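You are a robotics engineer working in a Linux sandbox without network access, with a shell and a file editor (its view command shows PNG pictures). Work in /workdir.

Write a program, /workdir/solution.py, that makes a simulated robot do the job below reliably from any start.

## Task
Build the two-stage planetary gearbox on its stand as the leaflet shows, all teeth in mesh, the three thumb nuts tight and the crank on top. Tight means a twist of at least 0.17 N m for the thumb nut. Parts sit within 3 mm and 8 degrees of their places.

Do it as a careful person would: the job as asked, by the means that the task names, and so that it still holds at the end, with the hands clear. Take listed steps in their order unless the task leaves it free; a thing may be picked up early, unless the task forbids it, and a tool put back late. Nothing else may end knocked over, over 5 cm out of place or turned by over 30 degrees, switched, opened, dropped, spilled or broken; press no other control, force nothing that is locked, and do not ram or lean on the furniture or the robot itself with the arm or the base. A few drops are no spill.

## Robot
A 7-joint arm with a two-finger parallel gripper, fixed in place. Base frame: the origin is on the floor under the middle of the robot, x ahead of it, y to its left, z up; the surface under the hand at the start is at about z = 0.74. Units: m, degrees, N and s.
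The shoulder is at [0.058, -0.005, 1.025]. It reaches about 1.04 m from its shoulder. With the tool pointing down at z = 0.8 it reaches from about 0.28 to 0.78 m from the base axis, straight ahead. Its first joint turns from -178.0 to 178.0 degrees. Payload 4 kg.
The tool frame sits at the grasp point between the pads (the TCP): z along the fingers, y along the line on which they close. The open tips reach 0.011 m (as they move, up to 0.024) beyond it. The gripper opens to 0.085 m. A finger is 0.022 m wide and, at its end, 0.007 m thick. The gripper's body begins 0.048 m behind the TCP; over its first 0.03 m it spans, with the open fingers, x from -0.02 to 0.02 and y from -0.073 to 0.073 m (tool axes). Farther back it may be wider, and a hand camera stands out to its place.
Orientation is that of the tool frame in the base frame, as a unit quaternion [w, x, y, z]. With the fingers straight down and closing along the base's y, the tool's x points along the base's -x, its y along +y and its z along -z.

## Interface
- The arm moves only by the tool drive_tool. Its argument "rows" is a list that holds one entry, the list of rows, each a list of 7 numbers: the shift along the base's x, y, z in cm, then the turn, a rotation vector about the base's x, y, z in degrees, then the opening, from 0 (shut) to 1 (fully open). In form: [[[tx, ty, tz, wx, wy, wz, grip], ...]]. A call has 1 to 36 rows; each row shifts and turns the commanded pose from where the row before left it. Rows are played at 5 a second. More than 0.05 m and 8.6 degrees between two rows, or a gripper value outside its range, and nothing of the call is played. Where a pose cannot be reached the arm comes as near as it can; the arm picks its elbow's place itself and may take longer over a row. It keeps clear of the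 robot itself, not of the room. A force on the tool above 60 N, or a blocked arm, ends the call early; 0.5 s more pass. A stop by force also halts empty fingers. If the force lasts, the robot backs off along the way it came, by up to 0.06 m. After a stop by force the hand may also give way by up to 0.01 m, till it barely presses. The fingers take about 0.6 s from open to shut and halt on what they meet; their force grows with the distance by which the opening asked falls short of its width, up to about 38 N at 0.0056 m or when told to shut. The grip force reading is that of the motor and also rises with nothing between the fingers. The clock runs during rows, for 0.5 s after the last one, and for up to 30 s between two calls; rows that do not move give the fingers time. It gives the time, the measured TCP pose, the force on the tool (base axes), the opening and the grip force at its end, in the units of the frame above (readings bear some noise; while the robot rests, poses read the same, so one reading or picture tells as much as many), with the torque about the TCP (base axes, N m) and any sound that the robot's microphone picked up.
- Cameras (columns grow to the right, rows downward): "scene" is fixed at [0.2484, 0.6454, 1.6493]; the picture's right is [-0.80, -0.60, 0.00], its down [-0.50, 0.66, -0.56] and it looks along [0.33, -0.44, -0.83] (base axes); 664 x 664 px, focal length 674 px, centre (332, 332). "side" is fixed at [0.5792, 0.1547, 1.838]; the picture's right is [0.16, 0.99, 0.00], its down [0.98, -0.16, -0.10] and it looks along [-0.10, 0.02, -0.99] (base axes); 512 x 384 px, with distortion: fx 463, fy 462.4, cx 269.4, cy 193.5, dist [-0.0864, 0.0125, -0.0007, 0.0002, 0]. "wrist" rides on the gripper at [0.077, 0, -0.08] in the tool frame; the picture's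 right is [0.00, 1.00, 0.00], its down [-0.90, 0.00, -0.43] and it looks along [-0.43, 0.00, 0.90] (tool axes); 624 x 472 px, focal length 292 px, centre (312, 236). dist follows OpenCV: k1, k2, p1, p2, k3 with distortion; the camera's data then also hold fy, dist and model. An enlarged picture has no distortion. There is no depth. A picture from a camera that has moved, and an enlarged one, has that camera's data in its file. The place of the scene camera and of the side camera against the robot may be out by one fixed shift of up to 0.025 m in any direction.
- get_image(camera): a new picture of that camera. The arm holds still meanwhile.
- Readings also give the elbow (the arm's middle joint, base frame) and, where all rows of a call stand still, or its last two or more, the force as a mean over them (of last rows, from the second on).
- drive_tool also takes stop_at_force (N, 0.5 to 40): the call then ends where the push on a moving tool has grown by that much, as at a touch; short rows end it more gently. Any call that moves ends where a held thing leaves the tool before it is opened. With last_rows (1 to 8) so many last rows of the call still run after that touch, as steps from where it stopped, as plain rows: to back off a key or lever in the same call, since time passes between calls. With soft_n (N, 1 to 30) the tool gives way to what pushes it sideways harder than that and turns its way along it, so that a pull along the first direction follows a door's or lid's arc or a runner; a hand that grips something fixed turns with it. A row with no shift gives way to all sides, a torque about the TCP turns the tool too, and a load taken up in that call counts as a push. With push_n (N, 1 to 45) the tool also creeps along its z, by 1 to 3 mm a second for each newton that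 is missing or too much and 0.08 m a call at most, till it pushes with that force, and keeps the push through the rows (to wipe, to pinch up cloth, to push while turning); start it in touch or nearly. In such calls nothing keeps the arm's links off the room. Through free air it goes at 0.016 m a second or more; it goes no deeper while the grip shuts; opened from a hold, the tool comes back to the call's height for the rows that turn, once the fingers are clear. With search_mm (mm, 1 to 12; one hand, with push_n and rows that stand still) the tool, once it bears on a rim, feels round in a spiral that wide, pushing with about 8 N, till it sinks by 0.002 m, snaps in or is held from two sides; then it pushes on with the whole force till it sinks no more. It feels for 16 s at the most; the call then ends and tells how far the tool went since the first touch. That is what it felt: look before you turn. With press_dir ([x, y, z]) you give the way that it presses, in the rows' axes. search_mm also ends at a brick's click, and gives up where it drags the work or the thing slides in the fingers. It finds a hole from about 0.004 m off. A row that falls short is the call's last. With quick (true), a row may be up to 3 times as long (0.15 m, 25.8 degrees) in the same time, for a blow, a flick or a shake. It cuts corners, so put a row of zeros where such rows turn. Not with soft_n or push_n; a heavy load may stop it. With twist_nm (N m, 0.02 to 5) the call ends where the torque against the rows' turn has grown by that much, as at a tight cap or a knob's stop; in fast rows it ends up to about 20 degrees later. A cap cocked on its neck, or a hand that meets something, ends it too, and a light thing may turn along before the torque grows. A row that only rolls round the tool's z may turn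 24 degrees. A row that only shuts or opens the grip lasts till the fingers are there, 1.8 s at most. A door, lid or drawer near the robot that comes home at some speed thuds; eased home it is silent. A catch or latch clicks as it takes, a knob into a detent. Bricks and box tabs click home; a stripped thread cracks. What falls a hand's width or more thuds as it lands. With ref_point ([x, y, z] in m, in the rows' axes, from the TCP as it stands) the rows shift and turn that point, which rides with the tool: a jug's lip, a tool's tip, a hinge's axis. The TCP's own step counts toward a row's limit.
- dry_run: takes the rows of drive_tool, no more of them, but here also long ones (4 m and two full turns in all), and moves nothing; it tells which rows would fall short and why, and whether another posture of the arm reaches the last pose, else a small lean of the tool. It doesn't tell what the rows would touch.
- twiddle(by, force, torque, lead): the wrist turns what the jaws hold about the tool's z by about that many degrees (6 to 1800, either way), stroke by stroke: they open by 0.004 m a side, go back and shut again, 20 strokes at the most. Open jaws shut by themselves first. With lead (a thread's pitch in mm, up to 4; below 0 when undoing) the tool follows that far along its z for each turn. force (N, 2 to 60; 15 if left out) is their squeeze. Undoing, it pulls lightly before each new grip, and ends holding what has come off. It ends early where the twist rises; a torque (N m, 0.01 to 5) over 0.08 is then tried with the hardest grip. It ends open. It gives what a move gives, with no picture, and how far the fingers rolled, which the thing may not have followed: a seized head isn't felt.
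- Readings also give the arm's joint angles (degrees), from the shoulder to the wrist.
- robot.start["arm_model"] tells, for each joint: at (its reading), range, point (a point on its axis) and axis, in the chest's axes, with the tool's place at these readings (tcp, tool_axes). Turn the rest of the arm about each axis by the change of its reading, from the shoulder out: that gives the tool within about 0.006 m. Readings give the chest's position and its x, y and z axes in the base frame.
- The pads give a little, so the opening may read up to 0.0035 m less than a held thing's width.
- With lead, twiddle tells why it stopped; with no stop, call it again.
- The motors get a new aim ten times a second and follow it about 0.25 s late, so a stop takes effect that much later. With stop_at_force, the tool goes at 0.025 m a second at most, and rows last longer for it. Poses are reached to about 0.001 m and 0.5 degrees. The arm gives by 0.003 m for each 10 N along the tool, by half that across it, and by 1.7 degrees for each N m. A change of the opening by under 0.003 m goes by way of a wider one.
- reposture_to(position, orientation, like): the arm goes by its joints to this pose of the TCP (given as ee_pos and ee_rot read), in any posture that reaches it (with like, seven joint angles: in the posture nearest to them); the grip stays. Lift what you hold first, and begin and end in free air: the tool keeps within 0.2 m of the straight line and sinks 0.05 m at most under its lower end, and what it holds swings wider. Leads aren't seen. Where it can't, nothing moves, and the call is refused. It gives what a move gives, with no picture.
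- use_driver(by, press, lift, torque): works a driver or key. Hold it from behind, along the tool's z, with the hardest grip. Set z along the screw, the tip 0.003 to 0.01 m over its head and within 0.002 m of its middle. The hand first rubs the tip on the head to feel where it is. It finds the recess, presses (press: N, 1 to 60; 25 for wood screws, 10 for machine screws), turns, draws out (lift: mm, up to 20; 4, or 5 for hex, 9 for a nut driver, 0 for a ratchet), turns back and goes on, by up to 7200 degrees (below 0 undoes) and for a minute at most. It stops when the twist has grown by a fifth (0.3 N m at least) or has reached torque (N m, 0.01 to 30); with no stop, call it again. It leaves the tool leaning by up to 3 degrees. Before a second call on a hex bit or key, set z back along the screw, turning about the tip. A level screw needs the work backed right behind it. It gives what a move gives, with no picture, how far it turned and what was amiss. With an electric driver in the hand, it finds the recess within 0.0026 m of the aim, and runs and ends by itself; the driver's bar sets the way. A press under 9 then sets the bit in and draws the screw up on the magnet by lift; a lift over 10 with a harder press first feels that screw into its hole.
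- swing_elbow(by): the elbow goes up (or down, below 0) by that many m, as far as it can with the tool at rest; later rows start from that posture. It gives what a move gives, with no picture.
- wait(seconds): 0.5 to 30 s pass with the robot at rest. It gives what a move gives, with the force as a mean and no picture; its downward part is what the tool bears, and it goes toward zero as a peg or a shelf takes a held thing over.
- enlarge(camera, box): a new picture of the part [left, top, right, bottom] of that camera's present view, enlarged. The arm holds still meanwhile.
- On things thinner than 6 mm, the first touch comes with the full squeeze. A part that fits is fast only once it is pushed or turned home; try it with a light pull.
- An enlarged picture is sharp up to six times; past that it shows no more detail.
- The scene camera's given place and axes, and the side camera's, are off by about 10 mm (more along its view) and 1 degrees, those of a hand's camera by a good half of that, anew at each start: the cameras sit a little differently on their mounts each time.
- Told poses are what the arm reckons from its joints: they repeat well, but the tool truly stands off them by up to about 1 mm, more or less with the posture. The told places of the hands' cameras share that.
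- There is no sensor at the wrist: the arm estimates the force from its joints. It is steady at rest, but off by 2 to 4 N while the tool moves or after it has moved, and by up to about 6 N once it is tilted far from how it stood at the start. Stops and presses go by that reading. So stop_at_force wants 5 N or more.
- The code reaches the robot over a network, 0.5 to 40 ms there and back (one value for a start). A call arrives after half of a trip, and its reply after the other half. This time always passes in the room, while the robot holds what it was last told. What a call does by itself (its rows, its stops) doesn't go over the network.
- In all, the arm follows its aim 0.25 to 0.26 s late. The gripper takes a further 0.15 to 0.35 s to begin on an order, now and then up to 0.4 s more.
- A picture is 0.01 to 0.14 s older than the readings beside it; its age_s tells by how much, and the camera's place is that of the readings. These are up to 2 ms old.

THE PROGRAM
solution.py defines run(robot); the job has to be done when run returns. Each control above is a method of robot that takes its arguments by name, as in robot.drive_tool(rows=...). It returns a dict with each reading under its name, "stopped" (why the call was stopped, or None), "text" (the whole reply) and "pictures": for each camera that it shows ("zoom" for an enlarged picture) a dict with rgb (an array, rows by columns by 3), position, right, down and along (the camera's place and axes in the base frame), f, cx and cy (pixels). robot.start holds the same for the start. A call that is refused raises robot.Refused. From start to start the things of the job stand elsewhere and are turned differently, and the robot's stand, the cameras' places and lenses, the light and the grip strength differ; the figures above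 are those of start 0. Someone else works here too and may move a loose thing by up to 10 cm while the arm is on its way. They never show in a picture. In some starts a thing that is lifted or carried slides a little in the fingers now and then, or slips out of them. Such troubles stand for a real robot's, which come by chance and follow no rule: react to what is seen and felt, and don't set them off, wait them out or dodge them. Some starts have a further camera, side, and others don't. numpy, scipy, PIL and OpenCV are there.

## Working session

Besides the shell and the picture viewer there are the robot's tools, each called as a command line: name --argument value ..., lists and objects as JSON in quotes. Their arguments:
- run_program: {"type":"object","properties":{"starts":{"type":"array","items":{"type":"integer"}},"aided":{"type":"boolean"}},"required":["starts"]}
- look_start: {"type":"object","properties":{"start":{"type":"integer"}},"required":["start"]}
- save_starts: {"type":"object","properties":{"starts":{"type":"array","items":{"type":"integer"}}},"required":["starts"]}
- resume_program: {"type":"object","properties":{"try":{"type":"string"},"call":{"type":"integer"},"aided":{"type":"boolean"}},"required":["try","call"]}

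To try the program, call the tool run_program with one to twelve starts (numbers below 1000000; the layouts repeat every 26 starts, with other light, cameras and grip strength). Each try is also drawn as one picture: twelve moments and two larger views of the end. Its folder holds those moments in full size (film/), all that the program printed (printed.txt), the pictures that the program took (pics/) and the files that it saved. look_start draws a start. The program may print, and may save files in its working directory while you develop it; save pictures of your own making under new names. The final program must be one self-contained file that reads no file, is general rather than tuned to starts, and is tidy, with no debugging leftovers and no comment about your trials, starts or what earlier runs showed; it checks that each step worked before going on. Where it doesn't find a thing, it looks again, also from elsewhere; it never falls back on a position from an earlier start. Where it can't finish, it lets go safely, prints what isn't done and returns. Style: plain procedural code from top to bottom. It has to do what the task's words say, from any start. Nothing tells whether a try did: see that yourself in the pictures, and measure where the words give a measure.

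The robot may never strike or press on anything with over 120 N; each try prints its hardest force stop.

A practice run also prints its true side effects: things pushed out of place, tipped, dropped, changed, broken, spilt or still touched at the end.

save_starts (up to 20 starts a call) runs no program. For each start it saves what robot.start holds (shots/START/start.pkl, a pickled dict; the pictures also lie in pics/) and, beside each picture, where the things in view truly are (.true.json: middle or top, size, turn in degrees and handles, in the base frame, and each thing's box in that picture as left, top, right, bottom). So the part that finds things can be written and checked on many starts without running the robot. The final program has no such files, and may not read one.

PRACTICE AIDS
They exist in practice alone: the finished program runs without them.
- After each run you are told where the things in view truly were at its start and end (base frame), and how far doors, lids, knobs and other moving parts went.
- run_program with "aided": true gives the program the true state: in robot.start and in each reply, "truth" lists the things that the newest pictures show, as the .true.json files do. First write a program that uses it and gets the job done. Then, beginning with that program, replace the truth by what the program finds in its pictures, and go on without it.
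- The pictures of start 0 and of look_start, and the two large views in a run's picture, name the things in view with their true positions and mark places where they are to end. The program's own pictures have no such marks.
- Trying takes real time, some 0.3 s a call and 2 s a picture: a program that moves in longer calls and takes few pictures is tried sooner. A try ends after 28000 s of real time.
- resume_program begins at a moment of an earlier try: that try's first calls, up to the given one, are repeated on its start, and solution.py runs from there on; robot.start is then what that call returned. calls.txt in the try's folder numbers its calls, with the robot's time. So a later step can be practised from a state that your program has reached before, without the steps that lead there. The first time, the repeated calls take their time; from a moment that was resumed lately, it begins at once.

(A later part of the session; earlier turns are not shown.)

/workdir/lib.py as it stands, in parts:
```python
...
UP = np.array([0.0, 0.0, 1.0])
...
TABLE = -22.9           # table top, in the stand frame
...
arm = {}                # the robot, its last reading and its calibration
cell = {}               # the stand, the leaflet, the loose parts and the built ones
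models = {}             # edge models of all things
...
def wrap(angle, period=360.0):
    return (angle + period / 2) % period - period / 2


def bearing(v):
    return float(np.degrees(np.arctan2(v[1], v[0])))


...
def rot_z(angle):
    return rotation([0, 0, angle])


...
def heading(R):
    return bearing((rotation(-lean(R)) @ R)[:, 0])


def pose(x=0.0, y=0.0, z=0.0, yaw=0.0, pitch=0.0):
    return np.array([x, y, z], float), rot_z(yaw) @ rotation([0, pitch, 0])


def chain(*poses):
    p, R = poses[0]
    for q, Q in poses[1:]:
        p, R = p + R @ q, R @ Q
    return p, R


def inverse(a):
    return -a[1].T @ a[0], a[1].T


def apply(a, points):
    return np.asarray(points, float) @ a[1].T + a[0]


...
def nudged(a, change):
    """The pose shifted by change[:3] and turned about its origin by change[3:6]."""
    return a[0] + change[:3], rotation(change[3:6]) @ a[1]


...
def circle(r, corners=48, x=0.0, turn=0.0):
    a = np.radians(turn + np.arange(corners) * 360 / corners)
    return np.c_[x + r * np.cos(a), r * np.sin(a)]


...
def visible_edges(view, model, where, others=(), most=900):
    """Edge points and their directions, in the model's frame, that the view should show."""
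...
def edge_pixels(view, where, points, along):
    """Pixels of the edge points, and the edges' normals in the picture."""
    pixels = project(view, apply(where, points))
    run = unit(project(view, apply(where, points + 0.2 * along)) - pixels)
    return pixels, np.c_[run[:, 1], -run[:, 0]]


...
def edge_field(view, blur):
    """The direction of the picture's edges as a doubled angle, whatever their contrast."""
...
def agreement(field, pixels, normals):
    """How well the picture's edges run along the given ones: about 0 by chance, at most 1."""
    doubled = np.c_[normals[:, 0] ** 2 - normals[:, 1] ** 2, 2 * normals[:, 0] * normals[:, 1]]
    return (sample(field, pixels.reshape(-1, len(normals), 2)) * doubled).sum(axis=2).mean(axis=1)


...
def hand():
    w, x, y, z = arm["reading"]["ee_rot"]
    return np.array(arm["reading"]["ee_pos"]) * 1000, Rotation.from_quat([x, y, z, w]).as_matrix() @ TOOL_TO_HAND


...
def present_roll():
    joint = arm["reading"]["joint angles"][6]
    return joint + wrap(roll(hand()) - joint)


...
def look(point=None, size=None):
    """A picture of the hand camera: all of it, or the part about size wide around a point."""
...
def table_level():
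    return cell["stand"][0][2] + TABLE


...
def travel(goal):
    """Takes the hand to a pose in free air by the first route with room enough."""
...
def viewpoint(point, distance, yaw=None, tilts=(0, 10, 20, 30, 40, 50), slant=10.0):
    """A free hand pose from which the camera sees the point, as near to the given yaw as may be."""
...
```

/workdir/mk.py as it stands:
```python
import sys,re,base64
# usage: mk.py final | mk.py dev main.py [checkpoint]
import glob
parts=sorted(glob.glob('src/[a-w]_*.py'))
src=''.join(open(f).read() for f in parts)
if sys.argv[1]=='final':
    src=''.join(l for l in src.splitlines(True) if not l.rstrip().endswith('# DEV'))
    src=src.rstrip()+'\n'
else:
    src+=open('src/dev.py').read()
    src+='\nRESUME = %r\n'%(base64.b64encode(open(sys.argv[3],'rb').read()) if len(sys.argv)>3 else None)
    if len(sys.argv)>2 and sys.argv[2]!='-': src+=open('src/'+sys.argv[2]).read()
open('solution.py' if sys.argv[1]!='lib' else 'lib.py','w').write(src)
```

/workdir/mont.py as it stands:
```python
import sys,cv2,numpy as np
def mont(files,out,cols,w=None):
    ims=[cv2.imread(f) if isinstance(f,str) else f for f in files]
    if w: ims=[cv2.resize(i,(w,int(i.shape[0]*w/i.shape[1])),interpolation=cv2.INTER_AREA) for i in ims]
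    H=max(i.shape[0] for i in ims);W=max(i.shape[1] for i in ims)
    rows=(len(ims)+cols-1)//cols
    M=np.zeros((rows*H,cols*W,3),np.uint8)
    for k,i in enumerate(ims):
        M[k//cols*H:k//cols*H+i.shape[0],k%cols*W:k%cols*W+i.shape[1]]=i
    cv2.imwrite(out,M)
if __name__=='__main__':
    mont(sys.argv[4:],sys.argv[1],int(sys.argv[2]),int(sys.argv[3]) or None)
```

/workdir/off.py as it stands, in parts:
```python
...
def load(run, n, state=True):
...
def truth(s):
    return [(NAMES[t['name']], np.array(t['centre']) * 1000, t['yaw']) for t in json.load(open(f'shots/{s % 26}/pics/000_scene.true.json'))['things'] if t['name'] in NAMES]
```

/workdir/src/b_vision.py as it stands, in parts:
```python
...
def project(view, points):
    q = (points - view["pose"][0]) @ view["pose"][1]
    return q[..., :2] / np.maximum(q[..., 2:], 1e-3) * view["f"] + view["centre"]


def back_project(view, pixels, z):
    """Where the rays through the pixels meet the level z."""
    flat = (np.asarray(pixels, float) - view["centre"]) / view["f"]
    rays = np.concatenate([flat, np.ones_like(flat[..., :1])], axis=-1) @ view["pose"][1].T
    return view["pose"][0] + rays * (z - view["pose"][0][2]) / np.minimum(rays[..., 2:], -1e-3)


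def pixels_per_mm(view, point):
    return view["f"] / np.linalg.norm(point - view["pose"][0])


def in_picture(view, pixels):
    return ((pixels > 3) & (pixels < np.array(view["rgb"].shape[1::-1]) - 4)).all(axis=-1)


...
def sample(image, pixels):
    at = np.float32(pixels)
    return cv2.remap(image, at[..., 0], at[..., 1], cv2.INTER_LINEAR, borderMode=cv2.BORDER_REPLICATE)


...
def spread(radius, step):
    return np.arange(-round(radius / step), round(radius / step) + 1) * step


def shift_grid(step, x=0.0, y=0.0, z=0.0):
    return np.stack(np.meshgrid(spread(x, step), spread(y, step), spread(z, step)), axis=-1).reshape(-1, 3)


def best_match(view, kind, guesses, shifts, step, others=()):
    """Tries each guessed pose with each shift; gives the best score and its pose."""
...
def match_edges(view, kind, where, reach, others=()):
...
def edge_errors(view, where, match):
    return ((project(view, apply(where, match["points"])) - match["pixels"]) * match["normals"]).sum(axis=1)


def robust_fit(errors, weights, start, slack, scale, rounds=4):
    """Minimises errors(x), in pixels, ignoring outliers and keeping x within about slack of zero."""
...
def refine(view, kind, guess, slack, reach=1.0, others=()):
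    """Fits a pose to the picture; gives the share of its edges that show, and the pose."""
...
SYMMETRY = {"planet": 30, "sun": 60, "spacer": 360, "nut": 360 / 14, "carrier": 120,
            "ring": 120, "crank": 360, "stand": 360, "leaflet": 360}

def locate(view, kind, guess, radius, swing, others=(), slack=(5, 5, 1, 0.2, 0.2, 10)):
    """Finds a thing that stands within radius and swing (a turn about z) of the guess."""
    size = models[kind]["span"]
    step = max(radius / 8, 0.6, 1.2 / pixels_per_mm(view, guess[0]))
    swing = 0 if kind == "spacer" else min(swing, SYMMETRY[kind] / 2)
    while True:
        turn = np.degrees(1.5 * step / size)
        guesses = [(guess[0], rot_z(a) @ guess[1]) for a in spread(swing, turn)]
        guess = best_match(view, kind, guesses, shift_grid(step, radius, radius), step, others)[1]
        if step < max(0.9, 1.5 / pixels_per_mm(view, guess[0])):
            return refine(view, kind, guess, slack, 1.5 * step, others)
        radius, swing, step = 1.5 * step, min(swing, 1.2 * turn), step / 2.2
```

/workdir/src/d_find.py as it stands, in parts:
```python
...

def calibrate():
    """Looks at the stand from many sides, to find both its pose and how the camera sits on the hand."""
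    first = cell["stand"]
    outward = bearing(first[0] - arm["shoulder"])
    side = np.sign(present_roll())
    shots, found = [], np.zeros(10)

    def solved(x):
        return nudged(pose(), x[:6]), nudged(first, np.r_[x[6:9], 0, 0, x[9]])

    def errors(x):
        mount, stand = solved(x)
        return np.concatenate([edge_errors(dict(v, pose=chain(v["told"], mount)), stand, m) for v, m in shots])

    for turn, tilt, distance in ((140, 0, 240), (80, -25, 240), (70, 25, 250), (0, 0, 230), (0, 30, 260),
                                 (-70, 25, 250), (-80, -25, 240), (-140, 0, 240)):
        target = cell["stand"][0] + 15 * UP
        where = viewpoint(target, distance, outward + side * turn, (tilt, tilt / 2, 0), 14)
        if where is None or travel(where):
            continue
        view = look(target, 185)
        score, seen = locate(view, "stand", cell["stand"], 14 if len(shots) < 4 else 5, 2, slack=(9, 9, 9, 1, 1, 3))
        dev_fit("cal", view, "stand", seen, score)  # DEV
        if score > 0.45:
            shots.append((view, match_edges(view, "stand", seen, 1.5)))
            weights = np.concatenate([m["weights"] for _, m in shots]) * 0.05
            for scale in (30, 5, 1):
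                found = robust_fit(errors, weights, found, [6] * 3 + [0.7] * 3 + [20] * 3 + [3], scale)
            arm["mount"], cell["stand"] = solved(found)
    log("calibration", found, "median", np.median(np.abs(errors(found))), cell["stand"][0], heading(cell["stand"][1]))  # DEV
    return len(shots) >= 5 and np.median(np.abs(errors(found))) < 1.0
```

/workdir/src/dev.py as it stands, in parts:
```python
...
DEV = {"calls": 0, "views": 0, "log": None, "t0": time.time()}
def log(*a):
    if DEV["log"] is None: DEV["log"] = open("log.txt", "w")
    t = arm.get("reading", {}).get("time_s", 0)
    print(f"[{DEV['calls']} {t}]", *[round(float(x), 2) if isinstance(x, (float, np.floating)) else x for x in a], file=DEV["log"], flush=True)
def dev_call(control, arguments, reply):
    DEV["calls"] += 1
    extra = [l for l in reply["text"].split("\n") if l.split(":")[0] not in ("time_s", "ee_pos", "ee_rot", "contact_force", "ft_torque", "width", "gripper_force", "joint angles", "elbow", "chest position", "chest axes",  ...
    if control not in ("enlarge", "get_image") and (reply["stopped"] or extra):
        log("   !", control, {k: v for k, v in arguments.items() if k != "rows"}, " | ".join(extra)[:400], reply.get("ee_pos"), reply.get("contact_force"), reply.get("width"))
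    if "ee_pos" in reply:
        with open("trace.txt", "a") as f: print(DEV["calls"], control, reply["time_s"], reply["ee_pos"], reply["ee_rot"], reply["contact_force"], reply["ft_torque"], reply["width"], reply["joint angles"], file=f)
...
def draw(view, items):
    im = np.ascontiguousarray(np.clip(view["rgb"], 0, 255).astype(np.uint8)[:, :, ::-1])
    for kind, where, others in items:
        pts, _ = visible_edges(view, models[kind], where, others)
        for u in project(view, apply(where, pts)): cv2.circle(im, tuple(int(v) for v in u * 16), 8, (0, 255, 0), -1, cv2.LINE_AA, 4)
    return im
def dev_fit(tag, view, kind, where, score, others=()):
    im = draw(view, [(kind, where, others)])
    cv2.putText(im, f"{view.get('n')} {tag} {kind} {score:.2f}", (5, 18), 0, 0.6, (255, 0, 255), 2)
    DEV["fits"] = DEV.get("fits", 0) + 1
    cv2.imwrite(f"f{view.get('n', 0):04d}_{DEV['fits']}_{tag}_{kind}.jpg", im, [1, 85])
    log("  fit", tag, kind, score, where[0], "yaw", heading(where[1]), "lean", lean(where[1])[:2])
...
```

View /workdir/tmp/m.png

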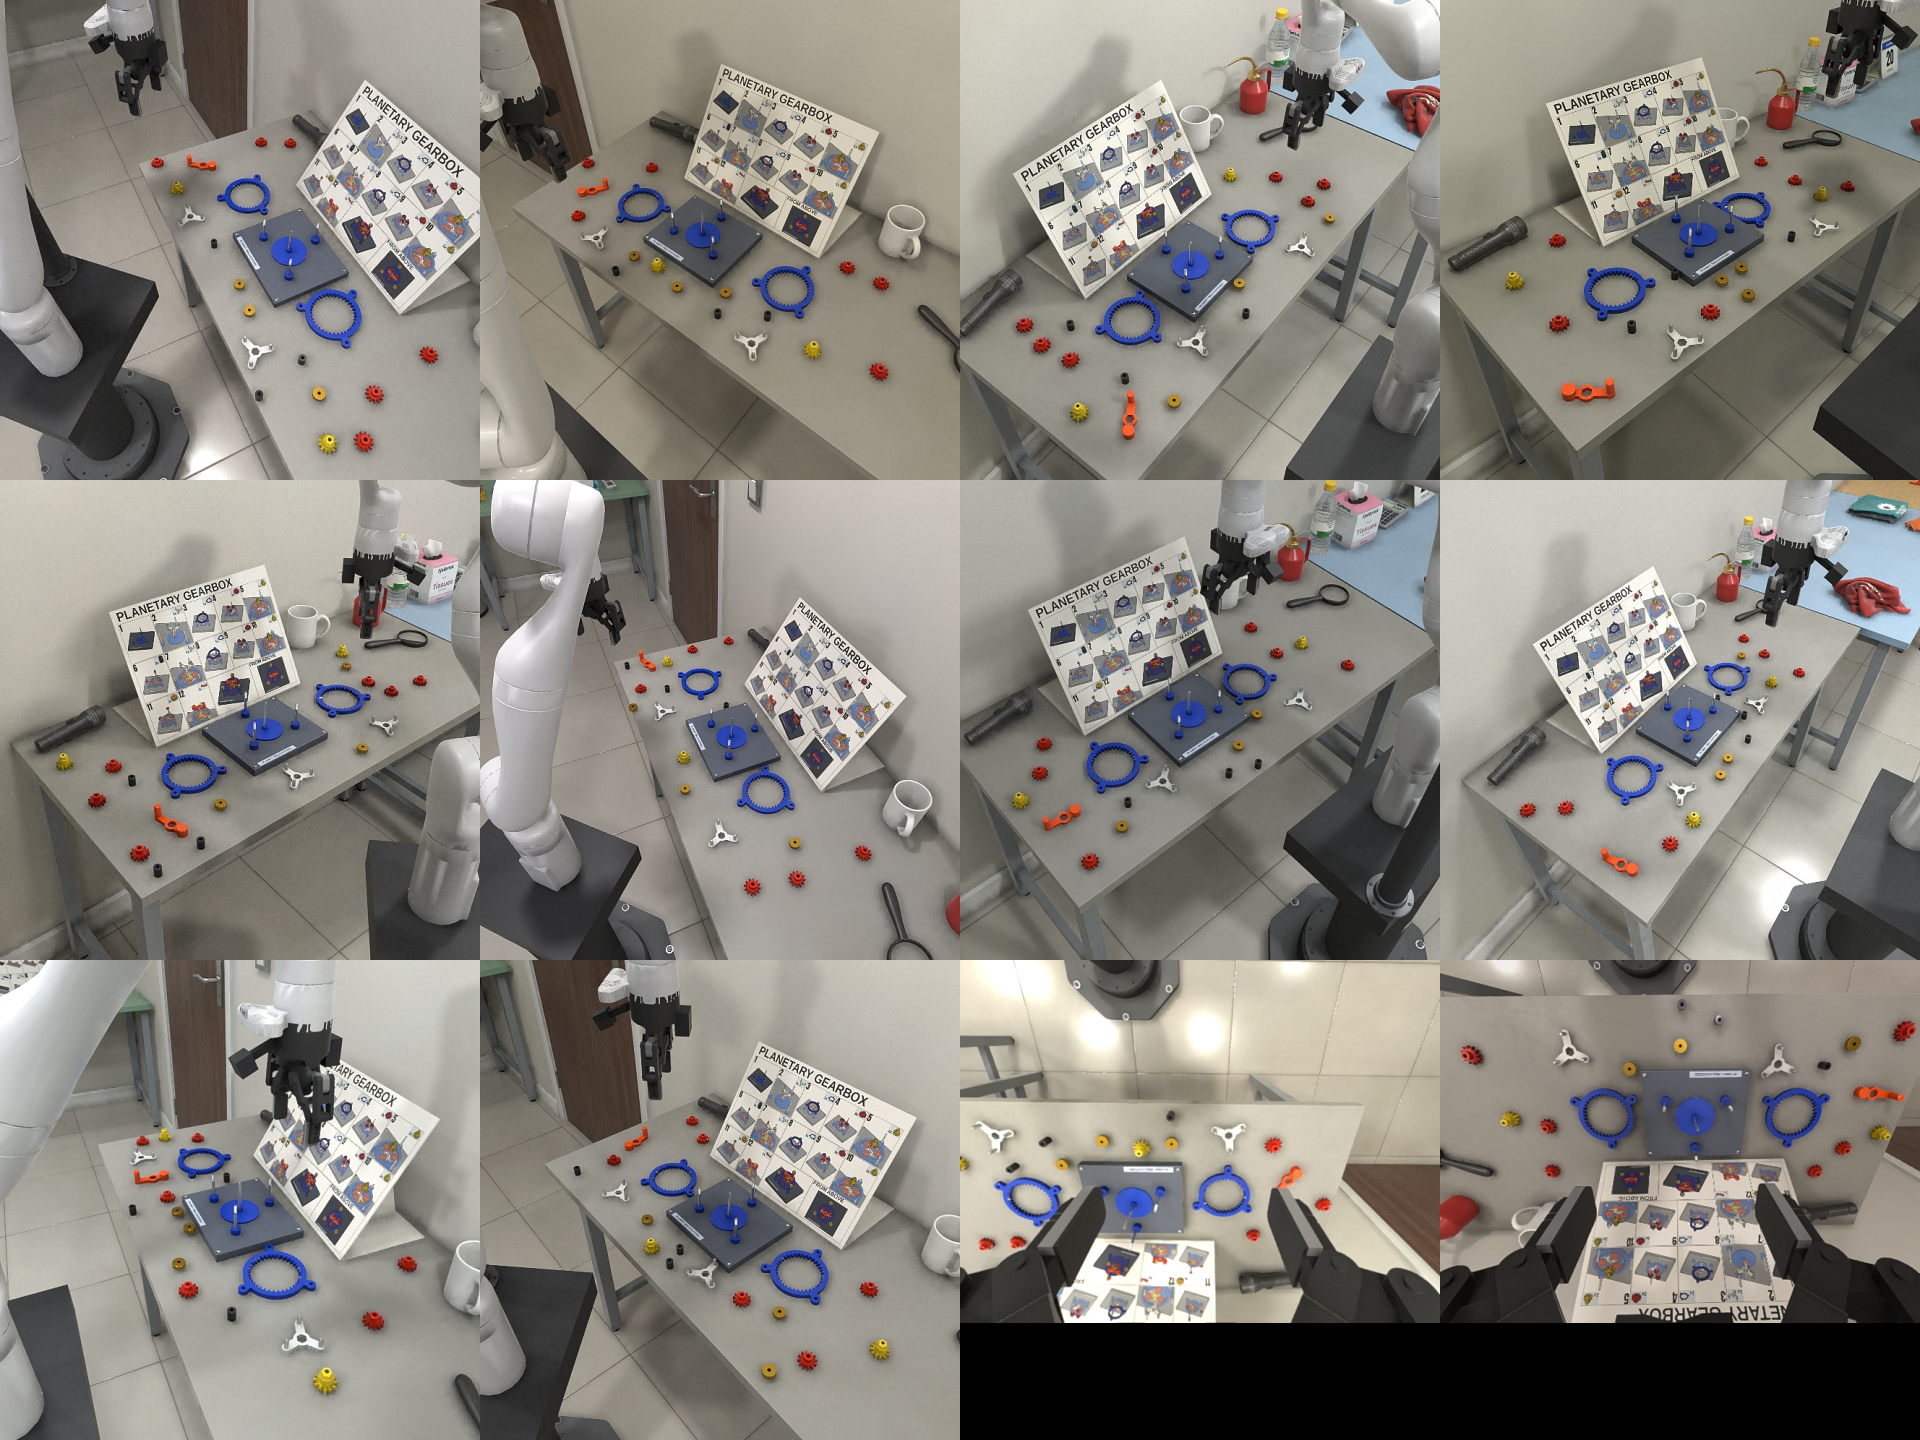

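```bash
cd /workdir && export OMP_NUM_THREADS=1 OPENBLAS_NUM_THREADS=1 && python3 - <<'E'
import re
p='src/b_vision.py'; s=open(p).read()
old=s[s.index('def locate('):]
new='''def locate(view, kind, guess, radius, swing, others=(), slack=(5, 5, 1, 0.2, 0.2, 10), rise=0.0):
    """Finds a thing that stands within radius, rise and swing (a turn about z) of the guess."""
    size = models[kind]["span"]
    step = max(radius / 8, 0.6, 1.2 / pixels_per_mm(view, guess[0]))
    swing = 0 if kind == "spacer" else min(swing, SYMMETRY[kind] / 2)
    while True:
        turn = np.degrees(1.5 * step / size)
        guesses = [(guess[0], rot_z(a) @ guess[1]) for a in spread(swing, turn)]
        guess = best_match(view, kind, guesses, shift_grid(step, radius, radius, rise), step, others)[1]
        if step < max(0.9, 1.5 / pixels_per_mm(view, guess[0])):
            return refine(view, kind, guess, slack, 1.5 * step, others)
        radius, rise, swing, step = 1.5 * step, min(rise, 2 * step), min(swing, 1.2 * turn), step / 2.2
'''
s=s.replace(old,new); open(p,'w').write(s)

p='src/d_find.py'; s=open(p).read()
old=s[s.index('def calibrate('):]
new='''def calibrate():
    """Looks at the stand from many sides, to find both its pose and how the camera sits on the hand."""
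    first = cell["stand"]
    outward = bearing(first[0] - arm["shoulder"])
    side = np.sign(present_roll())
    views, matches, found = [], [], np.zeros(10)

    def solved(x):
        return nudged(pose(), x[:6]), nudged(first, np.r_[x[6:9], 0, 0, x[9]])

    def mounted(view, x):
        return dict(view, pose=chain(view["told"], solved(x)[0]))

    def errors(x):
        return np.concatenate([edge_errors(mounted(v, x), solved(x)[1], m) for v, m in zip(views, matches)])

    def solve(x):
        weights = np.concatenate([m["weights"] for m in matches]) * 0.05
        for scale in (30, 5, 1):
            x = robust_fit(errors, weights, x, [6] * 3 + [0.7] * 3 + [20] * 3 + [3], scale)
        arm["mount"], cell["stand"] = solved(x)
        return x

    for turn, tilt, distance in ((140, 0, 240), (80, -25, 240), (70, 25, 250), (0, 0, 230), (0, 30, 260),
                                 (-70, 25, 250), (-80, -25, 240), (-140, 0, 240)):
        target = cell["stand"][0] + 15 * UP
        where = viewpoint(target, distance, outward + side * turn, (tilt, tilt / 2, 0), 14)
        if where is None or travel(where):
            continue
        view = look(target, 185)
        doubt = 14 if len(views) < 4 else 5
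        score, seen = locate(view, "stand", cell["stand"], doubt, 1, slack=(9, 9, 9, 1, 1, 3), rise=doubt / 2)
        dev_fit("cal", view, "stand", seen, score)  # DEV
        if score > 0.6:
            views.append(view)
            matches.append(match_edges(view, "stand", seen, 1.5))
            found = solve(found)
    log("calibration", found, "median", np.median(np.abs(errors(found))), cell["stand"][0], heading(cell["stand"][1]))  # DEV
    return len(views) >= 5 and np.median(np.abs(errors(found))) < 1.0


def find_leaflet():
    """Finds where the leaflet stands, for the hand to keep clear of it."""
    guess = chain(cell["stand"], pose(122, -25, TABLE))
    for turn in (0, 40, -40):
        where = viewpoint(guess[0], 400, heading(guess[1]) + turn, (30, 20, 40))
        if where is not None and not travel(where):
            view = look()
            score, seen = locate(view, "leaflet", guess, 48, 5, slack=(9, 9, 1, 0.2, 2, 3))
            dev_fit("leaflet", view, "leaflet", seen, score)  # DEV
            if score > 0.5:
                cell["leaflet"] = seen
                return


# ---------------------------------------------------------------- finding the parts

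NEEDED = {"carrier": 2, "ring": 2, "planet": 6, "sun": 2, "spacer": 3, "nut": 3, "crank": 1}
# Colour, the kinds that may show it, the radii between which they do, and the share that they fill there.
LOOKS = (("blue", ("ring",), 46, 57, 0.55), ("orange", ("crank",), 0, 36, 0.15),
         ("red", ("planet",), 0, 15, 0.3), ("yellow", ("sun", "nut"), 0, 13, 0.3),
         ("white", ("carrier",), 8, 24, 0.25), ("dark", ("spacer",), 0, 8, 0.4))


def on_plate(points):
    x, y, _ = np.moveaxis(apply(inverse(cell["stand"]), points), -1, 0)
    return (np.abs(x - 1) < 91) & (np.abs(y) < 105)


def ground_level(point):
    return cell["stand"][0][2] - 4.7 if on_plate(point) else table_level()


def outline_mask(view, things, margin):
    """The pixels that the things cover, with a margin in mm."""
    mask = np.zeros(view["rgb"].shape[:2], np.uint8)
    for thing in things:
        points = apply(thing["pose"], models[thing["kind"]]["cloud"])
        radius = int(np.ceil((margin + 1) * pixels_per_mm(view, thing["pose"][0])))
        for pixel in np.clip(project(view, points), -9999, 9999):
            cv2.circle(mask, (int(pixel[0]), int(pixel[1])), radius, 1, -1)
    return mask


def colour_maps(view, known):
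    """A map of the table in steps of 1 mm, and for each colour where the picture shows it unexplained."""
    corners = back_project(view, np.array([[0, 0], [624, 0], [0, 472], [624, 472]]), table_level())
    corners = np.clip(corners[:, :2], view["pose"][0][:2] - 400, view["pose"][0][:2] + 400)
    x, y = (np.arange(low, high) for low, high in zip(corners.min(axis=0), corners.max(axis=0)))
    grid = np.stack(np.meshgrid(x, y, [table_level() + 9]), axis=-1)[:, :, 0]
    grid[on_plate(grid), 2] = cell["stand"][0][2] + 4
    pixels = project(view, grid)
    depth, across, _ = np.moveaxis(apply(inverse(cell["stand"]), grid), -1, 0)
    shown = in_picture(view, pixels) & (np.abs(depth) < 330) & (np.abs(across) < 600)
    covered = np.float32(np.isfinite(view["fingers"]) | outline_mask(view, known, 1.5))
    card = np.array([(150 * h, y, 262 * h) for h in (0, 0.3, 1) for y in (-212, 212)])
    card = apply(cell["leaflet"], card)
    card = card[(card - view["pose"][0]) @ view["pose"][1][:, 2] > 20]
    if len(card) > 2:
        cv2.fillConvexPoly(covered, cv2.convexHull(np.int32(np.clip(project(view, card), -9999, 9999))), 1.0)
    rgb = sample(view["rgb"], pixels)
    grey = np.median(rgb[shown], axis=0) if shown.any() else np.ones(3)
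    hue, saturation, value = np.moveaxis(cv2.cvtColor(np.float32(rgb / grey), cv2.COLOR_RGB2HSV), -1, 0)
    shown &= sample(covered, pixels) < 0.5
    hue, coloured = wrap(hue), (saturation > 0.3) & (value > 0.3)
    disc = cv2.getStructuringElement(cv2.MORPH_ELLIPSE, (31, 31))
    plain = cv2.dilate(np.uint8(coloured), disc[12:19, 12:19]) == 0
    maps = {"blue": coloured & (np.abs(hue + 130) < 25) & (saturation > 0.42),
            "red": coloured & (np.abs(hue + 3) < 13), "orange": coloured & (np.abs(hue - 17) < 8),
            "yellow": coloured & (np.abs(hue - 47) < 20),
            "white": ~coloured & (value > 1.17 * cv2.morphologyEx(value, cv2.MORPH_OPEN, disc)),
            "dark": plain & (value < 0.68 * cv2.morphologyEx(value, cv2.MORPH_CLOSE, disc))}
    return grid, {colour: np.float32(mask & shown) for colour, mask in maps.items()}


def spot_parts(view):
    """The loose parts that a picture shows upright, each with the score of its fit."""
    fixed = cell["built"] + ([dict(arm["held"], pose=chain(hand(), arm["held"]["pose"]))] if arm["held"] else [])
    grid, maps = colour_maps(view, fixed)
    pixels, found = project(view, grid), []
    for colour, kinds, inner, outer, share in LOOKS:
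        radius = np.hypot(*np.mgrid[-outer:outer + 1, -outer:outer + 1])
        kernel = np.float32((radius >= inner) & (radius <= outer))
        for _ in range(10):
            filled = cv2.filter2D(maps[colour], -1, kernel / kernel.sum(), borderType=cv2.BORDER_CONSTANT)
            filled = cv2.GaussianBlur(filled, (0, 0), outer / 8)
            if filled.max() < share:
                break
            place = grid[np.unravel_index(filled.argmax(), filled.shape)]
            guess = pose(place[0], place[1], ground_level(place))
            fits = [(*locate(view, kind, guess, 16 if outer > 20 else 8, 180), kind) for kind in kinds]
            score, where, kind = max(fits, key=lambda fit: fit[0])
            dev_fit("spot", view, kind, where, score)  # DEV
            maps[colour][np.linalg.norm(grid - place, axis=-1) < outer + 4] = 0
            if score > 0.55:
                found.append({"kind": kind, "pose": where, "score": score})
                taken = sample(outline_mask(view, found[-1:], 2), pixels) > 0
                for mask in maps.values():
                    mask[taken] = 0
    return found
'''
s=s.replace(old,new); open(p,'w').write(s)
p='src/dev.py'; s=open(p).read()
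s=s.replace('''"joints allow a turn about the tool's z of")]''','''"joints allow a turn about the tool's z of") and not l.startswith("mean force")]''')
open(p,'w').write(s)
E
grep -h '!' runs/006_start0/log.txt | head -3 | cut -c1-300
python3 mk.py lib && cat > tmp/t.py <<'E'
import sys; sys.path.insert(0,'.')
from off import *
fits=[]
lib.dev_fit=lambda tag,v,k,w,sc,others=(): fits.append((k,w,sc))
for s in map(int,sys.argv[1:]):
    run=f'runs/006_start{s}'; T=truth(s); ims=[]; seen={}
    t0=time.time()
    for n in range(20,35,2):
        v=load(run,n); fits.clear()
        F=spot_parts(v)
        out=[]
        for k,w,sc in fits:
            d,i=min([(np.hypot(*(c-w[0])[:2]),i) for i,(kk,c,y) in enumerate(T)])
            ok = k=='nut' or (T[i][0]==k and d<(15 if k in('ring','carrier','crank') else 2.5))
            if ok and sc>.55: seen.setdefault(i if k!='nut' else ('nut',*np.round(w[0][:2]/10)),[]).append(round(sc,2))
            else: out.append(f"{k}{'' if ok else '?'} {sc:.2f} d{d:.0f}")
        print(s,n,len(F),out)
        im=draw(v,[(k,w,()) for k,w,sc in fits if sc>.55]); 
        for k,w,sc in fits: cv2.putText(im,f'{k} {sc:.2f}',tuple(int(x) for x in project(v,w[0])),0,.6,(255,0,255),2)
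        cv2.imwrite(f'tmp/d{s}_{n}.png',im)
    print('missing',[(k,c) for i,(k,c,y) in enumerate(T) if i not in seen],'time',time.time()-t0)
    print({(T[i][0]+str(i) if isinstance(i,int) else 'nut%d,%d'%i[1:]):v for i,v in seen.items()})
E
python3 tmp/t.py 0 5 > tmp/o1 & python3 tmp/t.py 7 10; wait; cat tmp/o1
```

```text
[1 0.0]    ! drive_tool {} mean force: [0.87, -2.48, 2.23] [0.5609, 0.1375, 1.0179] [0.6, -2.0, 2.4] 0.09
[3 3.7]    ! drive_tool {} mean force: [0.67, -0.72, 3.6] [0.5853, 0.1663, 0.9357] [0.7, -0.4, 4.2] 0.09
[5 7.5]    ! drive_tool {} mean force: [0.11, -0.74, 1.23] [0.5546, 0.2219, 0.9305] [-0.5, -0.2, 1.7] 0.09
7 20 2 ['carrier? 0.25 d92', 'carrier? 0.27 d94', 'carrier? 0.25 d79', 'carrier? 0.21 d65', 'spacer? 0.44 d108', 'spacer? 0.27 d80', 'spacer? 0.16 d88', 'spacer? 0.24 d97', 'spacer? 0.37 d113', 'spacer? 0.37 d86', 'spacer? 0.40 d104', 'spacer? 0.38 d128', 'spacer? 0.08 d117']
7 22 3 ['carrier? 0.13 d123', 'spacer? 0.21 d126', 'spacer? 0.37 d123', 'spacer? 0.17 d137', 'spacer? 0.20 d124']
7 24 4 ['carrier? 0.21 d98', 'carrier? 0.30 d91', 'carrier? 0.16 d105', 'carrier? 0.27 d86', 'carrier? 0.27 d67', 'spacer? 0.24 d70', 'spacer? 0.37 d97', 'spacer? 0.21 d70', 'spacer? 0.38 d72', 'spacer? 0.32 d72', 'spacer? 0.48 d92', 'spacer? 0.35 d86', 'spacer? 0.41 d93', 'spacer? 0.26 d142']
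7 26 7 ['carrier? 0.25 d136', 'carrier? 0.24 d142', 'carrier? 0.28 d99', 'carrier? 0.44 d48', 'carrier? 0.27 d94', 'carrier? 0.21 d110', 'carrier? 0.23 d116', 'carrier? 0.25 d75', 'spacer? 0.39 d147', 'spacer? 0.22 d138', 'spacer? 0.20 d65', 'spacer? 0.34 d102', 'spacer? 0.38 d132', 'spacer? 0.31 d113', 'spacer? 0.22 d70', 'spacer? 0.10 d144']
7 28 7 ['carrier? 0.18 d128', 'carrier? 0.43 d31', 'carrier? 0.19 d166', 'carrier? 0.19 d33', 'spacer? 0.96 d3', 'spacer? 0.57 d45', 'spacer? 0.35 d32']
7 30 2 ['carrier? 0.38 d92', 'carrier? 0.36 d120', 'carrier? 0.25 d206', 'carrier? 0.29 d134', 'spacer? 0.27 d198', 'spacer? 0.24 d138', 'spacer? 0.42 d111', 'spacer? 0.52 d101', 'spacer? 0.48 d88', 'spacer? 0.44 d87', 'spacer? 0.30 d187']
7 32 6 ['carrier? 0.27 d42', 'carrier? 0.33 d93', 'carrier? 0.27 d74', 'carrier? 0.18 d182', 'carrier? 0.18 d84', 'carrier? 0.23 d114', 'carrier? 0.20 d133', 'spacer? 0.21 d124', 'spacer? 0.47 d109', 'spacer? 0.39 d97', 'spacer? 0.33 d83', 'spacer? 0.47 d62', 'spacer? 0.39 d45', 'spacer? 0.16 d74', 'spacer? 0.19 d74', 'spacer? 0.19 d96', 'spacer? 0.45 d100']
7 34 4 ['sun? 0.91 d3', 'carrier? 0.24 d72', 'carrier? 0.19 d205', 'carrier? 0.27 d150', 'carrier? 0.17 d117', 'spacer? 0.21 d68', 'spacer? 0.45 d126']
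missing [] time 25.445281505584717
{'planet6': [0.91, 0.88], 'sun10': [0.78], 'planet7': [0.92, 0.85], 'planet8': [0.82, 0.87], 'carrier9': [0.85], 'nut43,32': [0.88, 0.91], 'nut50,34': [0.93], 'spacer14': [0.96], 'crank15': [0.82, 0.77, 0.78], 'nut46,21': [0.92], 'nut49,34': [0.89, 0.89], 'carrier3': [1.0, 0.92, 0.86], 'spacer13': [0.98, 0.97], 'spacer12': [0.96], 'planet0': [0.82, 0.87], 'sun4': [0.83], 'planet2': [0.87], 'planet1': [0.84, 0.81], 'ring5': [0.76], 'ring11': [0.82]}
10 20 4 ['carrier? 0.22 d69', 'carrier? 0.19 d51', 'carrier? 0.22 d166', 'spacer? 0.25 d49', 'spacer? 0.19 d73', 'spacer? 0.25 d61']
10 22 3 ['carrier? 0.22 d185', 'spacer? 0.37 d158', 'spacer? 0.24 d178', 'spacer? 0.37 d192', 'spacer? 0.31 d170', 'spacer? 0.42 d201', 'spacer? 0.26 d185', 'spacer? 0.25 d167', 'spacer? 0.27 d73']
10 24 5 ['carrier? 0.21 d168', 'carrier? 0.32 d105', 'carrier? 0.23 d72', 'carrier? 0.28 d127', 'carrier? 0.19 d136', 'spacer? 0.20 d158', 'spacer? 0.27 d148', 'spacer? 0.27 d150', 'spacer? 0.15 d177', 'spacer? 0.32 d69']
10 26 2 ['carrier? 0.23 d100', 'carrier? 0.34 d51', 'carrier? 0.35 d151', 'carrier? 0.32 d147', 'carrier? 0.28 d157', 'carrier? 0.25 d82', 'spacer? 0.52 d146', 'spacer? 0.25 d78', 'spacer? 0.43 d149', 'spacer? 0.16 d50', 'spacer? 0.31 d96']
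10 28 3 ['carrier? 0.27 d94', 'carrier? 0.17 d146', 'carrier? 0.25 d178', 'carrier? 0.24 d24', 'spacer? 0.30 d92', 'spacer? 0.38 d129', 'spacer? 0.24 d95']
10 30 6 ['carrier? 0.23 d107', 'carrier? 0.32 d90', 'spacer? 0.35 d74', 'spacer? 0.42 d76']
10 32 4 ['carrier? 0.30 d157', 'carrier? 0.21 d74', 'carrier? 0.28 d150', 'carrier? 0.36 d65', 'carrier? 0.09 d174', 'spacer? 0.53 d102', 'spacer? 0.43 d108', 'spacer? 0.26 d79', 'spacer? 0.12 d93']
10 34 7 ['carrier? 0.16 d136', 'spacer? 0.15 d33', 'spacer? 0.15 d23']
missing [] time 20.252979040145874
{'planet7': [0.85, 0.82], 'planet8': [0.86, 0.8, 0.84], 'carrier9': [0.9, 0.88], 'spacer12': [1.0, 0.96, 0.93], 'planet6': [0.76, 0.8], 'sun10': [0.72, 0.87], 'nut52,-4': [0.84], 'spacer14': [0.87, 0.92], 'nut41,14': [0.99, 0.89], 'carrier3': [0.89, 0.95], 'crank15': [0.8, 0.86], 'sun4': [0.72, 0.87], 'ring5': [0.85], 'planet1': [0.8, 0.85], 'planet0': [0.82], 'planet2': [0.81], 'spacer13': [0.87, 0.91], 'ring11': [0.79], 'nut53,3': [0.93]}
0 20 4 ['carrier? 0.26 d34', 'carrier? 0.23 d94', 'carrier? 0.23 d131', 'carrier? 0.32 d88', 'spacer? 0.29 d43', 'spacer? 0.22 d83', 'spacer? 0.39 d38', 'spacer? 0.32 d62', 'spacer? 0.17 d63', 'spacer? 0.13 d72']
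0 22 3 ['carrier? 0.29 d33', 'carrier? 0.20 d156', 'carrier? 0.32 d53', 'spacer? 0.35 d121', 'spacer? 0.28 d135', 'spacer? 0.29 d170', 'spacer? 0.25 d159']
0 24 3 ['carrier? 0.27 d159', 'carrier? 0.26 d182', 'carrier? 0.19 d159', 'carrier? 0.25 d63', 'carrier? 0.29 d96', 'spacer? 0.43 d170', 'spacer? 0.27 d135', 'spacer? 0.20 d150', 'spacer? 0.39 d189', 'spacer? 0.39 d194', 'spacer? 0.28 d91']
0 26 4 ['carrier? 0.28 d131', 'carrier? 0.22 d189', 'carrier? 0.28 d52', 'carrier? 0.18 d102', 'carrier? 0.24 d87', 'spacer? 0.27 d131', 'spacer? 0.30 d130', 'spacer? 0.15 d154', 'spacer? 0.41 d102', 'spacer? 0.31 d153', 'spacer? 0.29 d180']
0 28 3 ['carrier? 0.29 d90', 'carrier? 0.18 d82', 'carrier? 0.31 d161', 'carrier? 0.18 d146', 'spacer? 0.25 d76', 'spacer? 0.20 d109', 'spacer? 0.21 d64', 'spacer? 0.22 d111', 'spacer? 0.37 d98', 'spacer? 0.28 d68', 'spacer? 0.11 d89']
0 30 6 ['carrier? 0.27 d86', 'carrier? 0.28 d79', 'carrier? 0.21 d134', 'spacer? 0.40 d82', 'spacer? 0.52 d76', 'spacer? 0.39 d102', 'spacer? 0.41 d89', 'spacer? 0.37 d93', 'spacer? 0.84 d115']
0 32 6 ['carrier? 0.20 d70', 'carrier? 0.26 d50', 'carrier? 0.27 d93', 'carrier? 0.21 d31', 'spacer? 0.44 d110', 'spacer? 0.39 d46', 'spacer? 0.10 d100', 'spacer? 0.11 d103', 'spacer? 0.12 d108']
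0 34 5 ['planet? 0.47 d4', 'carrier? 0.23 d102', 'spacer? 0.46 d116']
missing [] time 22.65247869491577
{'planet7': [0.88, 0.84], 'sun10': [0.68], 'nut46,-13': [1.0, 0.93], 'carrier9': [0.84, 0.88, 0.83], 'planet8': [0.83], 'planet6': [0.83], 'nut44,24': [0.92, 0.85], 'nut46,6': [1.0, 0.86], 'carrier3': [0.83, 0.92], 'spacer12': [0.83, 0.91], 'spacer13': [0.86, 0.85, 0.99], 'crank15': [0.86, 0.82, 0.88], 'planet0': [0.81], 'planet2': [0.8], 'planet1': [0.88], 'sun4': [0.86, 0.79], 'ring5': [0.8], 'nut43,24': [0.91], 'ring11': [0.75], 'spacer14': [0.93]}
5 20 5 ['carrier? 0.33 d102', 'carrier? 0.20 d92', 'carrier? 0.28 d166', 'carrier? 0.28 d119', 'spacer? 0.23 d85', 'spacer? 0.30 d108', 'spacer? 0.25 d78', 'spacer? 0.43 d97', 'spacer? 0.32 d127', 'spacer? 0.32 d95', 'spacer? 0.25 d120']
5 22 6 ['planet? 0.89 d3', 'carrier? 0.18 d85', 'carrier? 0.29 d123', 'spacer? 0.32 d82', 'spacer? 0.31 d103', 'spacer? 0.36 d137', 'spacer? 0.36 d87', 'spacer? 0.31 d120']
5 24 4 ['carrier? 0.23 d139', 'carrier? 0.30 d120', 'carrier? 0.29 d106', 'carrier? 0.35 d40', 'carrier? 0.31 d181', 'spacer? 0.32 d157', 'spacer? 0.33 d163', 'spacer? 0.21 d134', 'spacer? 0.34 d121', 'spacer? 0.40 d136', 'spacer? 0.62 d58', 'spacer? 0.34 d150']
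5 26 4 ['carrier? 0.35 d124', 'carrier? 0.30 d98', 'carrier? 0.40 d46', 'carrier? 0.30 d122', 'carrier? 0.25 d80', 'carrier? 0.24 d99', 'spacer? 0.24 d110', 'spacer? 0.47 d87', 'spacer? 0.52 d127', 'spacer? 0.24 d94', 'spacer? 0.50 d79', 'spacer? 0.51 d126', 'spacer? 0.39 d79', 'spacer? 0.41 d141', 'spacer? 0.63 d57']
5 28 5 ['carrier? 0.26 d70', 'carrier? 0.22 d106', 'carrier? 0.21 d143', 'spacer? 0.31 d77', 'spacer? 0.25 d65', 'spacer? 0.36 d85', 'spacer? 0.17 d88', 'spacer? 0.32 d115', 'spacer? 0.43 d45', 'spacer? 0.45 d125', 'spacer? 0.29 d139']
5 30 5 ['carrier? 0.37 d129', 'carrier? 0.23 d73', 'carrier? 0.39 d133', 'spacer? 0.22 d127', 'spacer? 0.46 d111']
5 32 5 ['carrier? 0.30 d219', 'carrier? 0.22 d73', 'carrier? 0.35 d154', 'carrier? 0.35 d33', 'carrier? 0.34 d133', 'carrier? 0.29 d44', 'carrier? 0.26 d124', 'spacer? 0.46 d28', 'spacer? 0.44 d136', 'spacer? 0.37 d83', 'spacer? 0.56 d59', 'spacer? 0.17 d119', 'spacer? 0.13 d111', 'spacer? 0.13 d109']
5 34 4 ['carrier? 0.27 d229', 'carrier? 0.26 d168', 'carrier? 0.23 d62', 'spacer? 0.39 d135', 'spacer? 0.56 d25', 'spacer? 0.50 d7', 'spacer? 0.45 d151']
missing [] time 23.903607606887817
{'planet7': [0.87], 'planet6': [0.79, 0.88, 0.94], 'planet8': [0.86, 0.75, 0.95], 'nut16,-39': [0.87], 'carrier9': [0.85, 0.95], 'ring11': [0.93, 0.82], 'sun10': [0.79], 'nut19,-74': [1.0], 'nut16,-40': [0.83], 'carrier3': [0.85, 0.85], 'nut44,-18': [0.84, 0.83, 0.88], 'spacer12': [0.92, 0.96], 'crank15': [0.82, 0.88], 'planet0': [0.8], 'spacer14': [0.95], 'ring5': [0.88], 'planet2': [0.81], 'planet1': [0.82, 0.84], 'sun4': [0.77], 'spacer13': [0.93, 0.93]}
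```

```bash
cd /workdir && export OMP_NUM_THREADS=1 OPENBLAS_NUM_THREADS=1 && python3 mont.py tmp/m.png 3 0 tmp/d0_30.png tmp/d5_24.png tmp/d5_26.png tmp/d7_28.png tmp/d5_34.png tmp/d0_34.png
```

```text
(no output)
```

View /workdir/tmp/m.png

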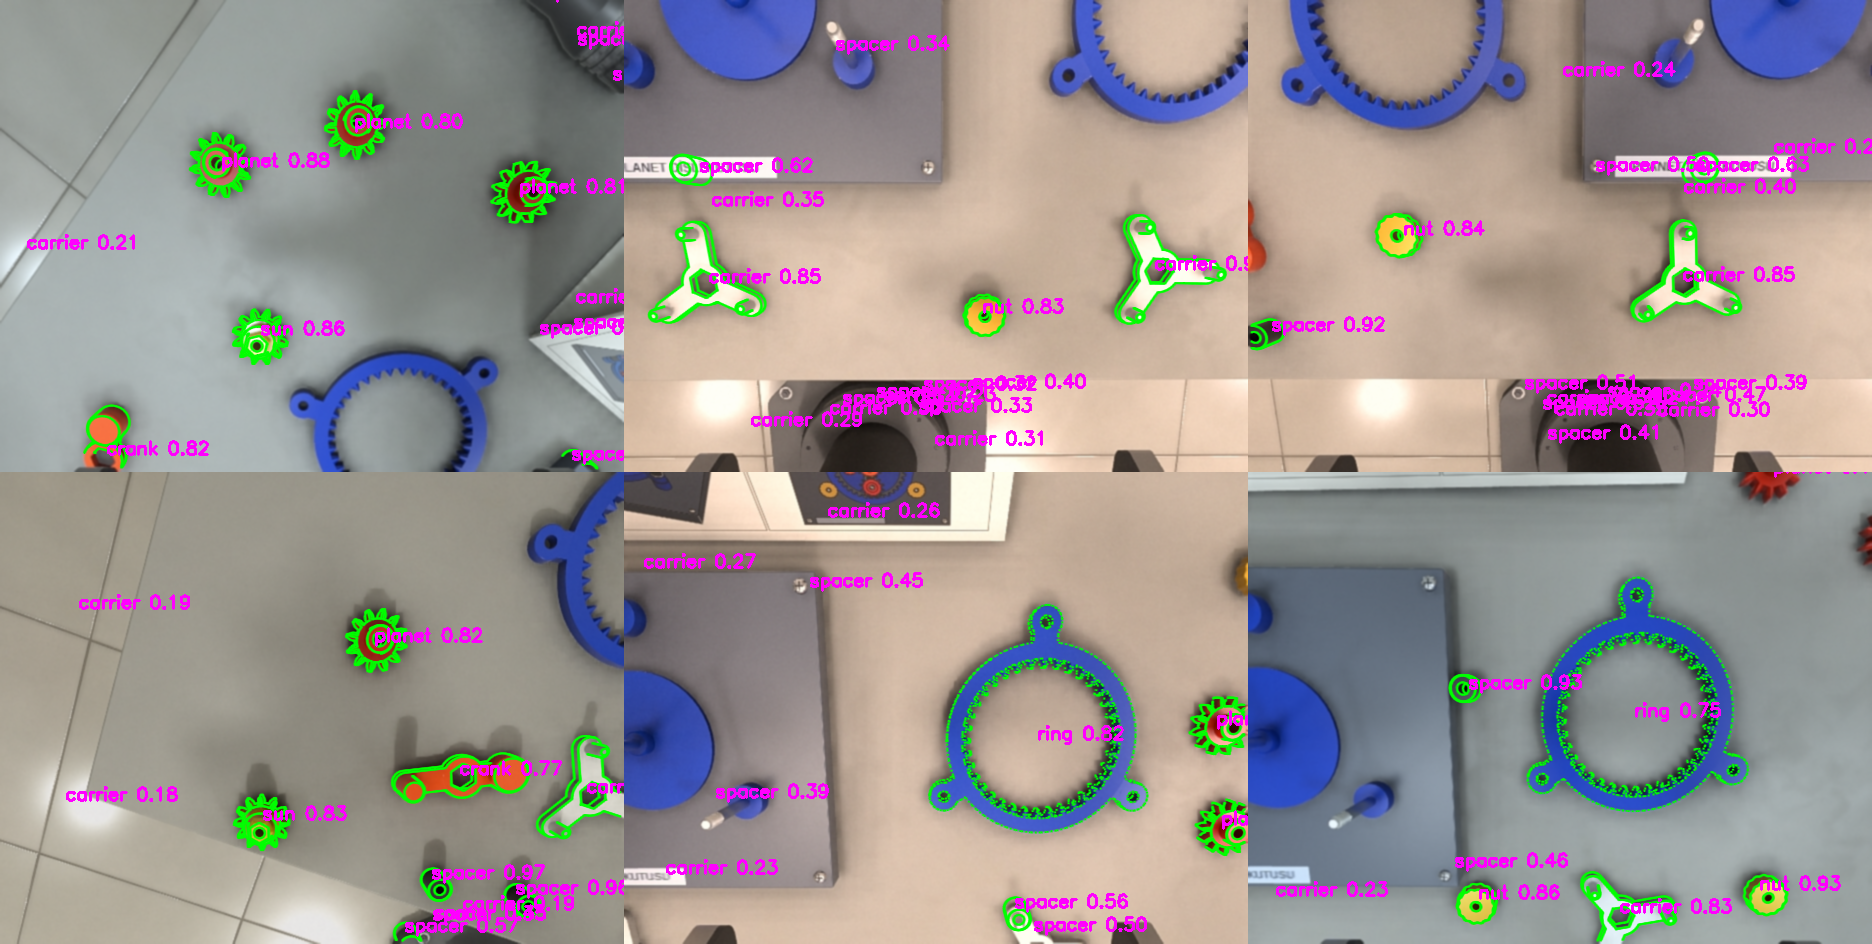

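```bash
cd /workdir && export OMP_NUM_THREADS=1 OPENBLAS_NUM_THREADS=1 && cat > tmp/t.py <<'E'
import sys; sys.path.insert(0,'.')
from off import *
import collections
fits=[]
lib.dev_fit=lambda tag,v,k,w,sc,others=(): fits.append((k,w,sc))
G=collections.defaultdict(list);B=collections.defaultdict(list)
for s in map(int,sys.argv[1:]):
    run=f'runs/006_start{s}'; T=truth(s)
    for n in range(20,35,2):
        v=load(run,n); fits.clear()
        F=spot_parts(v); field=edge_field(v,0.8)
        for k,w,sc in fits:
            d,i=min([(np.hypot(*(c-w[0])[:2]),i) for i,(kk,c,y) in enumerate(T)])
            ok = k=='nut' or (T[i][0]==k and d<(15 if k in('ring','carrier','crank') else 3.5))
            pts,al=visible_edges(v,models[k],w)
            if len(pts)<25: continue
            u,nn=edge_pixels(v,w,pts,al); a=agreement(field,u,nn)[0]
            vis=in_picture(v,project(v,apply(w,models[k]['cloud']))).mean()
            if vis>.6: (G if ok else B)[k].append((round(sc,2),round(float(a),2),round(float(vis),1)))
for k in G: print(k,'good',sorted(G[k],key=lambda x:x[1])[:4],'bad',sorted(B[k],key=lambda x:-x[1])[:4])
E
python3 tmp/t.py 0 5 > tmp/o1 & python3 tmp/t.py 7 10; wait; cat tmp/o1
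```

```text
planet good [(0.84, 0.45, 1.0), (0.82, 0.48, 1.0), (0.85, 0.49, 1.0), (0.85, 0.49, 1.0)] bad []
sun good [(0.83, 0.43, 1.0), (0.87, 0.46, 0.7), (0.87, 0.5, 1.0), (0.78, 0.51, 1.0)] bad []
carrier good [(0.92, 0.65, 0.8), (0.86, 0.69, 0.8), (0.89, 0.74, 1.0), (0.88, 0.75, 1.0)] bad [(0.44, 0.3, 1.0), (0.25, 0.26, 0.6), (0.27, 0.25, 0.9), (0.43, 0.24, 0.7)]
nut good [(0.91, 0.8, 1.0), (0.84, 0.81, 1.0), (0.93, 0.82, 1.0), (0.89, 0.83, 1.0)] bad []
spacer good [(0.87, 0.59, 1.0), (0.87, 0.62, 1.0), (0.96, 0.74, 1.0), (0.96, 0.76, 1.0)] bad [(0.38, 0.31, 1.0), (0.31, 0.29, 1.0), (0.37, 0.27, 1.0), (0.24, 0.27, 1.0)]
crank good [(0.78, 0.82, 0.6), (0.77, 0.84, 1.0), (0.86, 0.85, 1.0), (0.8, 0.87, 0.7)] bad []
ring good [(0.85, 0.62, 1.0), (0.82, 0.63, 1.0), (0.79, 0.63, 1.0), (0.76, 0.68, 1.0)] bad []
planet good [(0.88, 0.44, 0.7), (0.84, 0.45, 1.0), (0.75, 0.48, 1.0), (0.81, 0.53, 1.0)] bad []
sun good [(0.86, 0.42, 1.0), (0.68, 0.45, 1.0), (0.79, 0.5, 1.0), (0.77, 0.53, 1.0)] bad []
nut good [(0.91, 0.81, 0.7), (0.86, 0.83, 1.0), (0.84, 0.83, 1.0), (0.83, 0.83, 1.0)] bad []
carrier good [(0.85, 0.69, 1.0), (0.83, 0.71, 0.8), (0.95, 0.72, 1.0), (0.88, 0.75, 1.0)] bad [(0.39, 0.23, 1.0), (0.28, 0.22, 1.0), (0.26, 0.22, 1.0), (0.29, 0.2, 1.0)]
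spacer good [(0.83, 0.58, 1.0), (0.93, 0.58, 1.0), (0.93, 0.6, 1.0), (0.91, 0.73, 1.0)] bad [(0.56, 0.49, 1.0), (0.4, 0.38, 1.0), (0.45, 0.37, 1.0), (0.62, 0.34, 1.0)]
crank good [(0.88, 0.82, 0.8), (0.88, 0.85, 0.7), (0.86, 0.92, 1.0), (0.82, 0.92, 1.0)] bad []
ring good [(0.75, 0.62, 1.0), (0.93, 0.63, 1.0), (0.88, 0.63, 1.0), (0.82, 0.64, 1.0)] bad []
```

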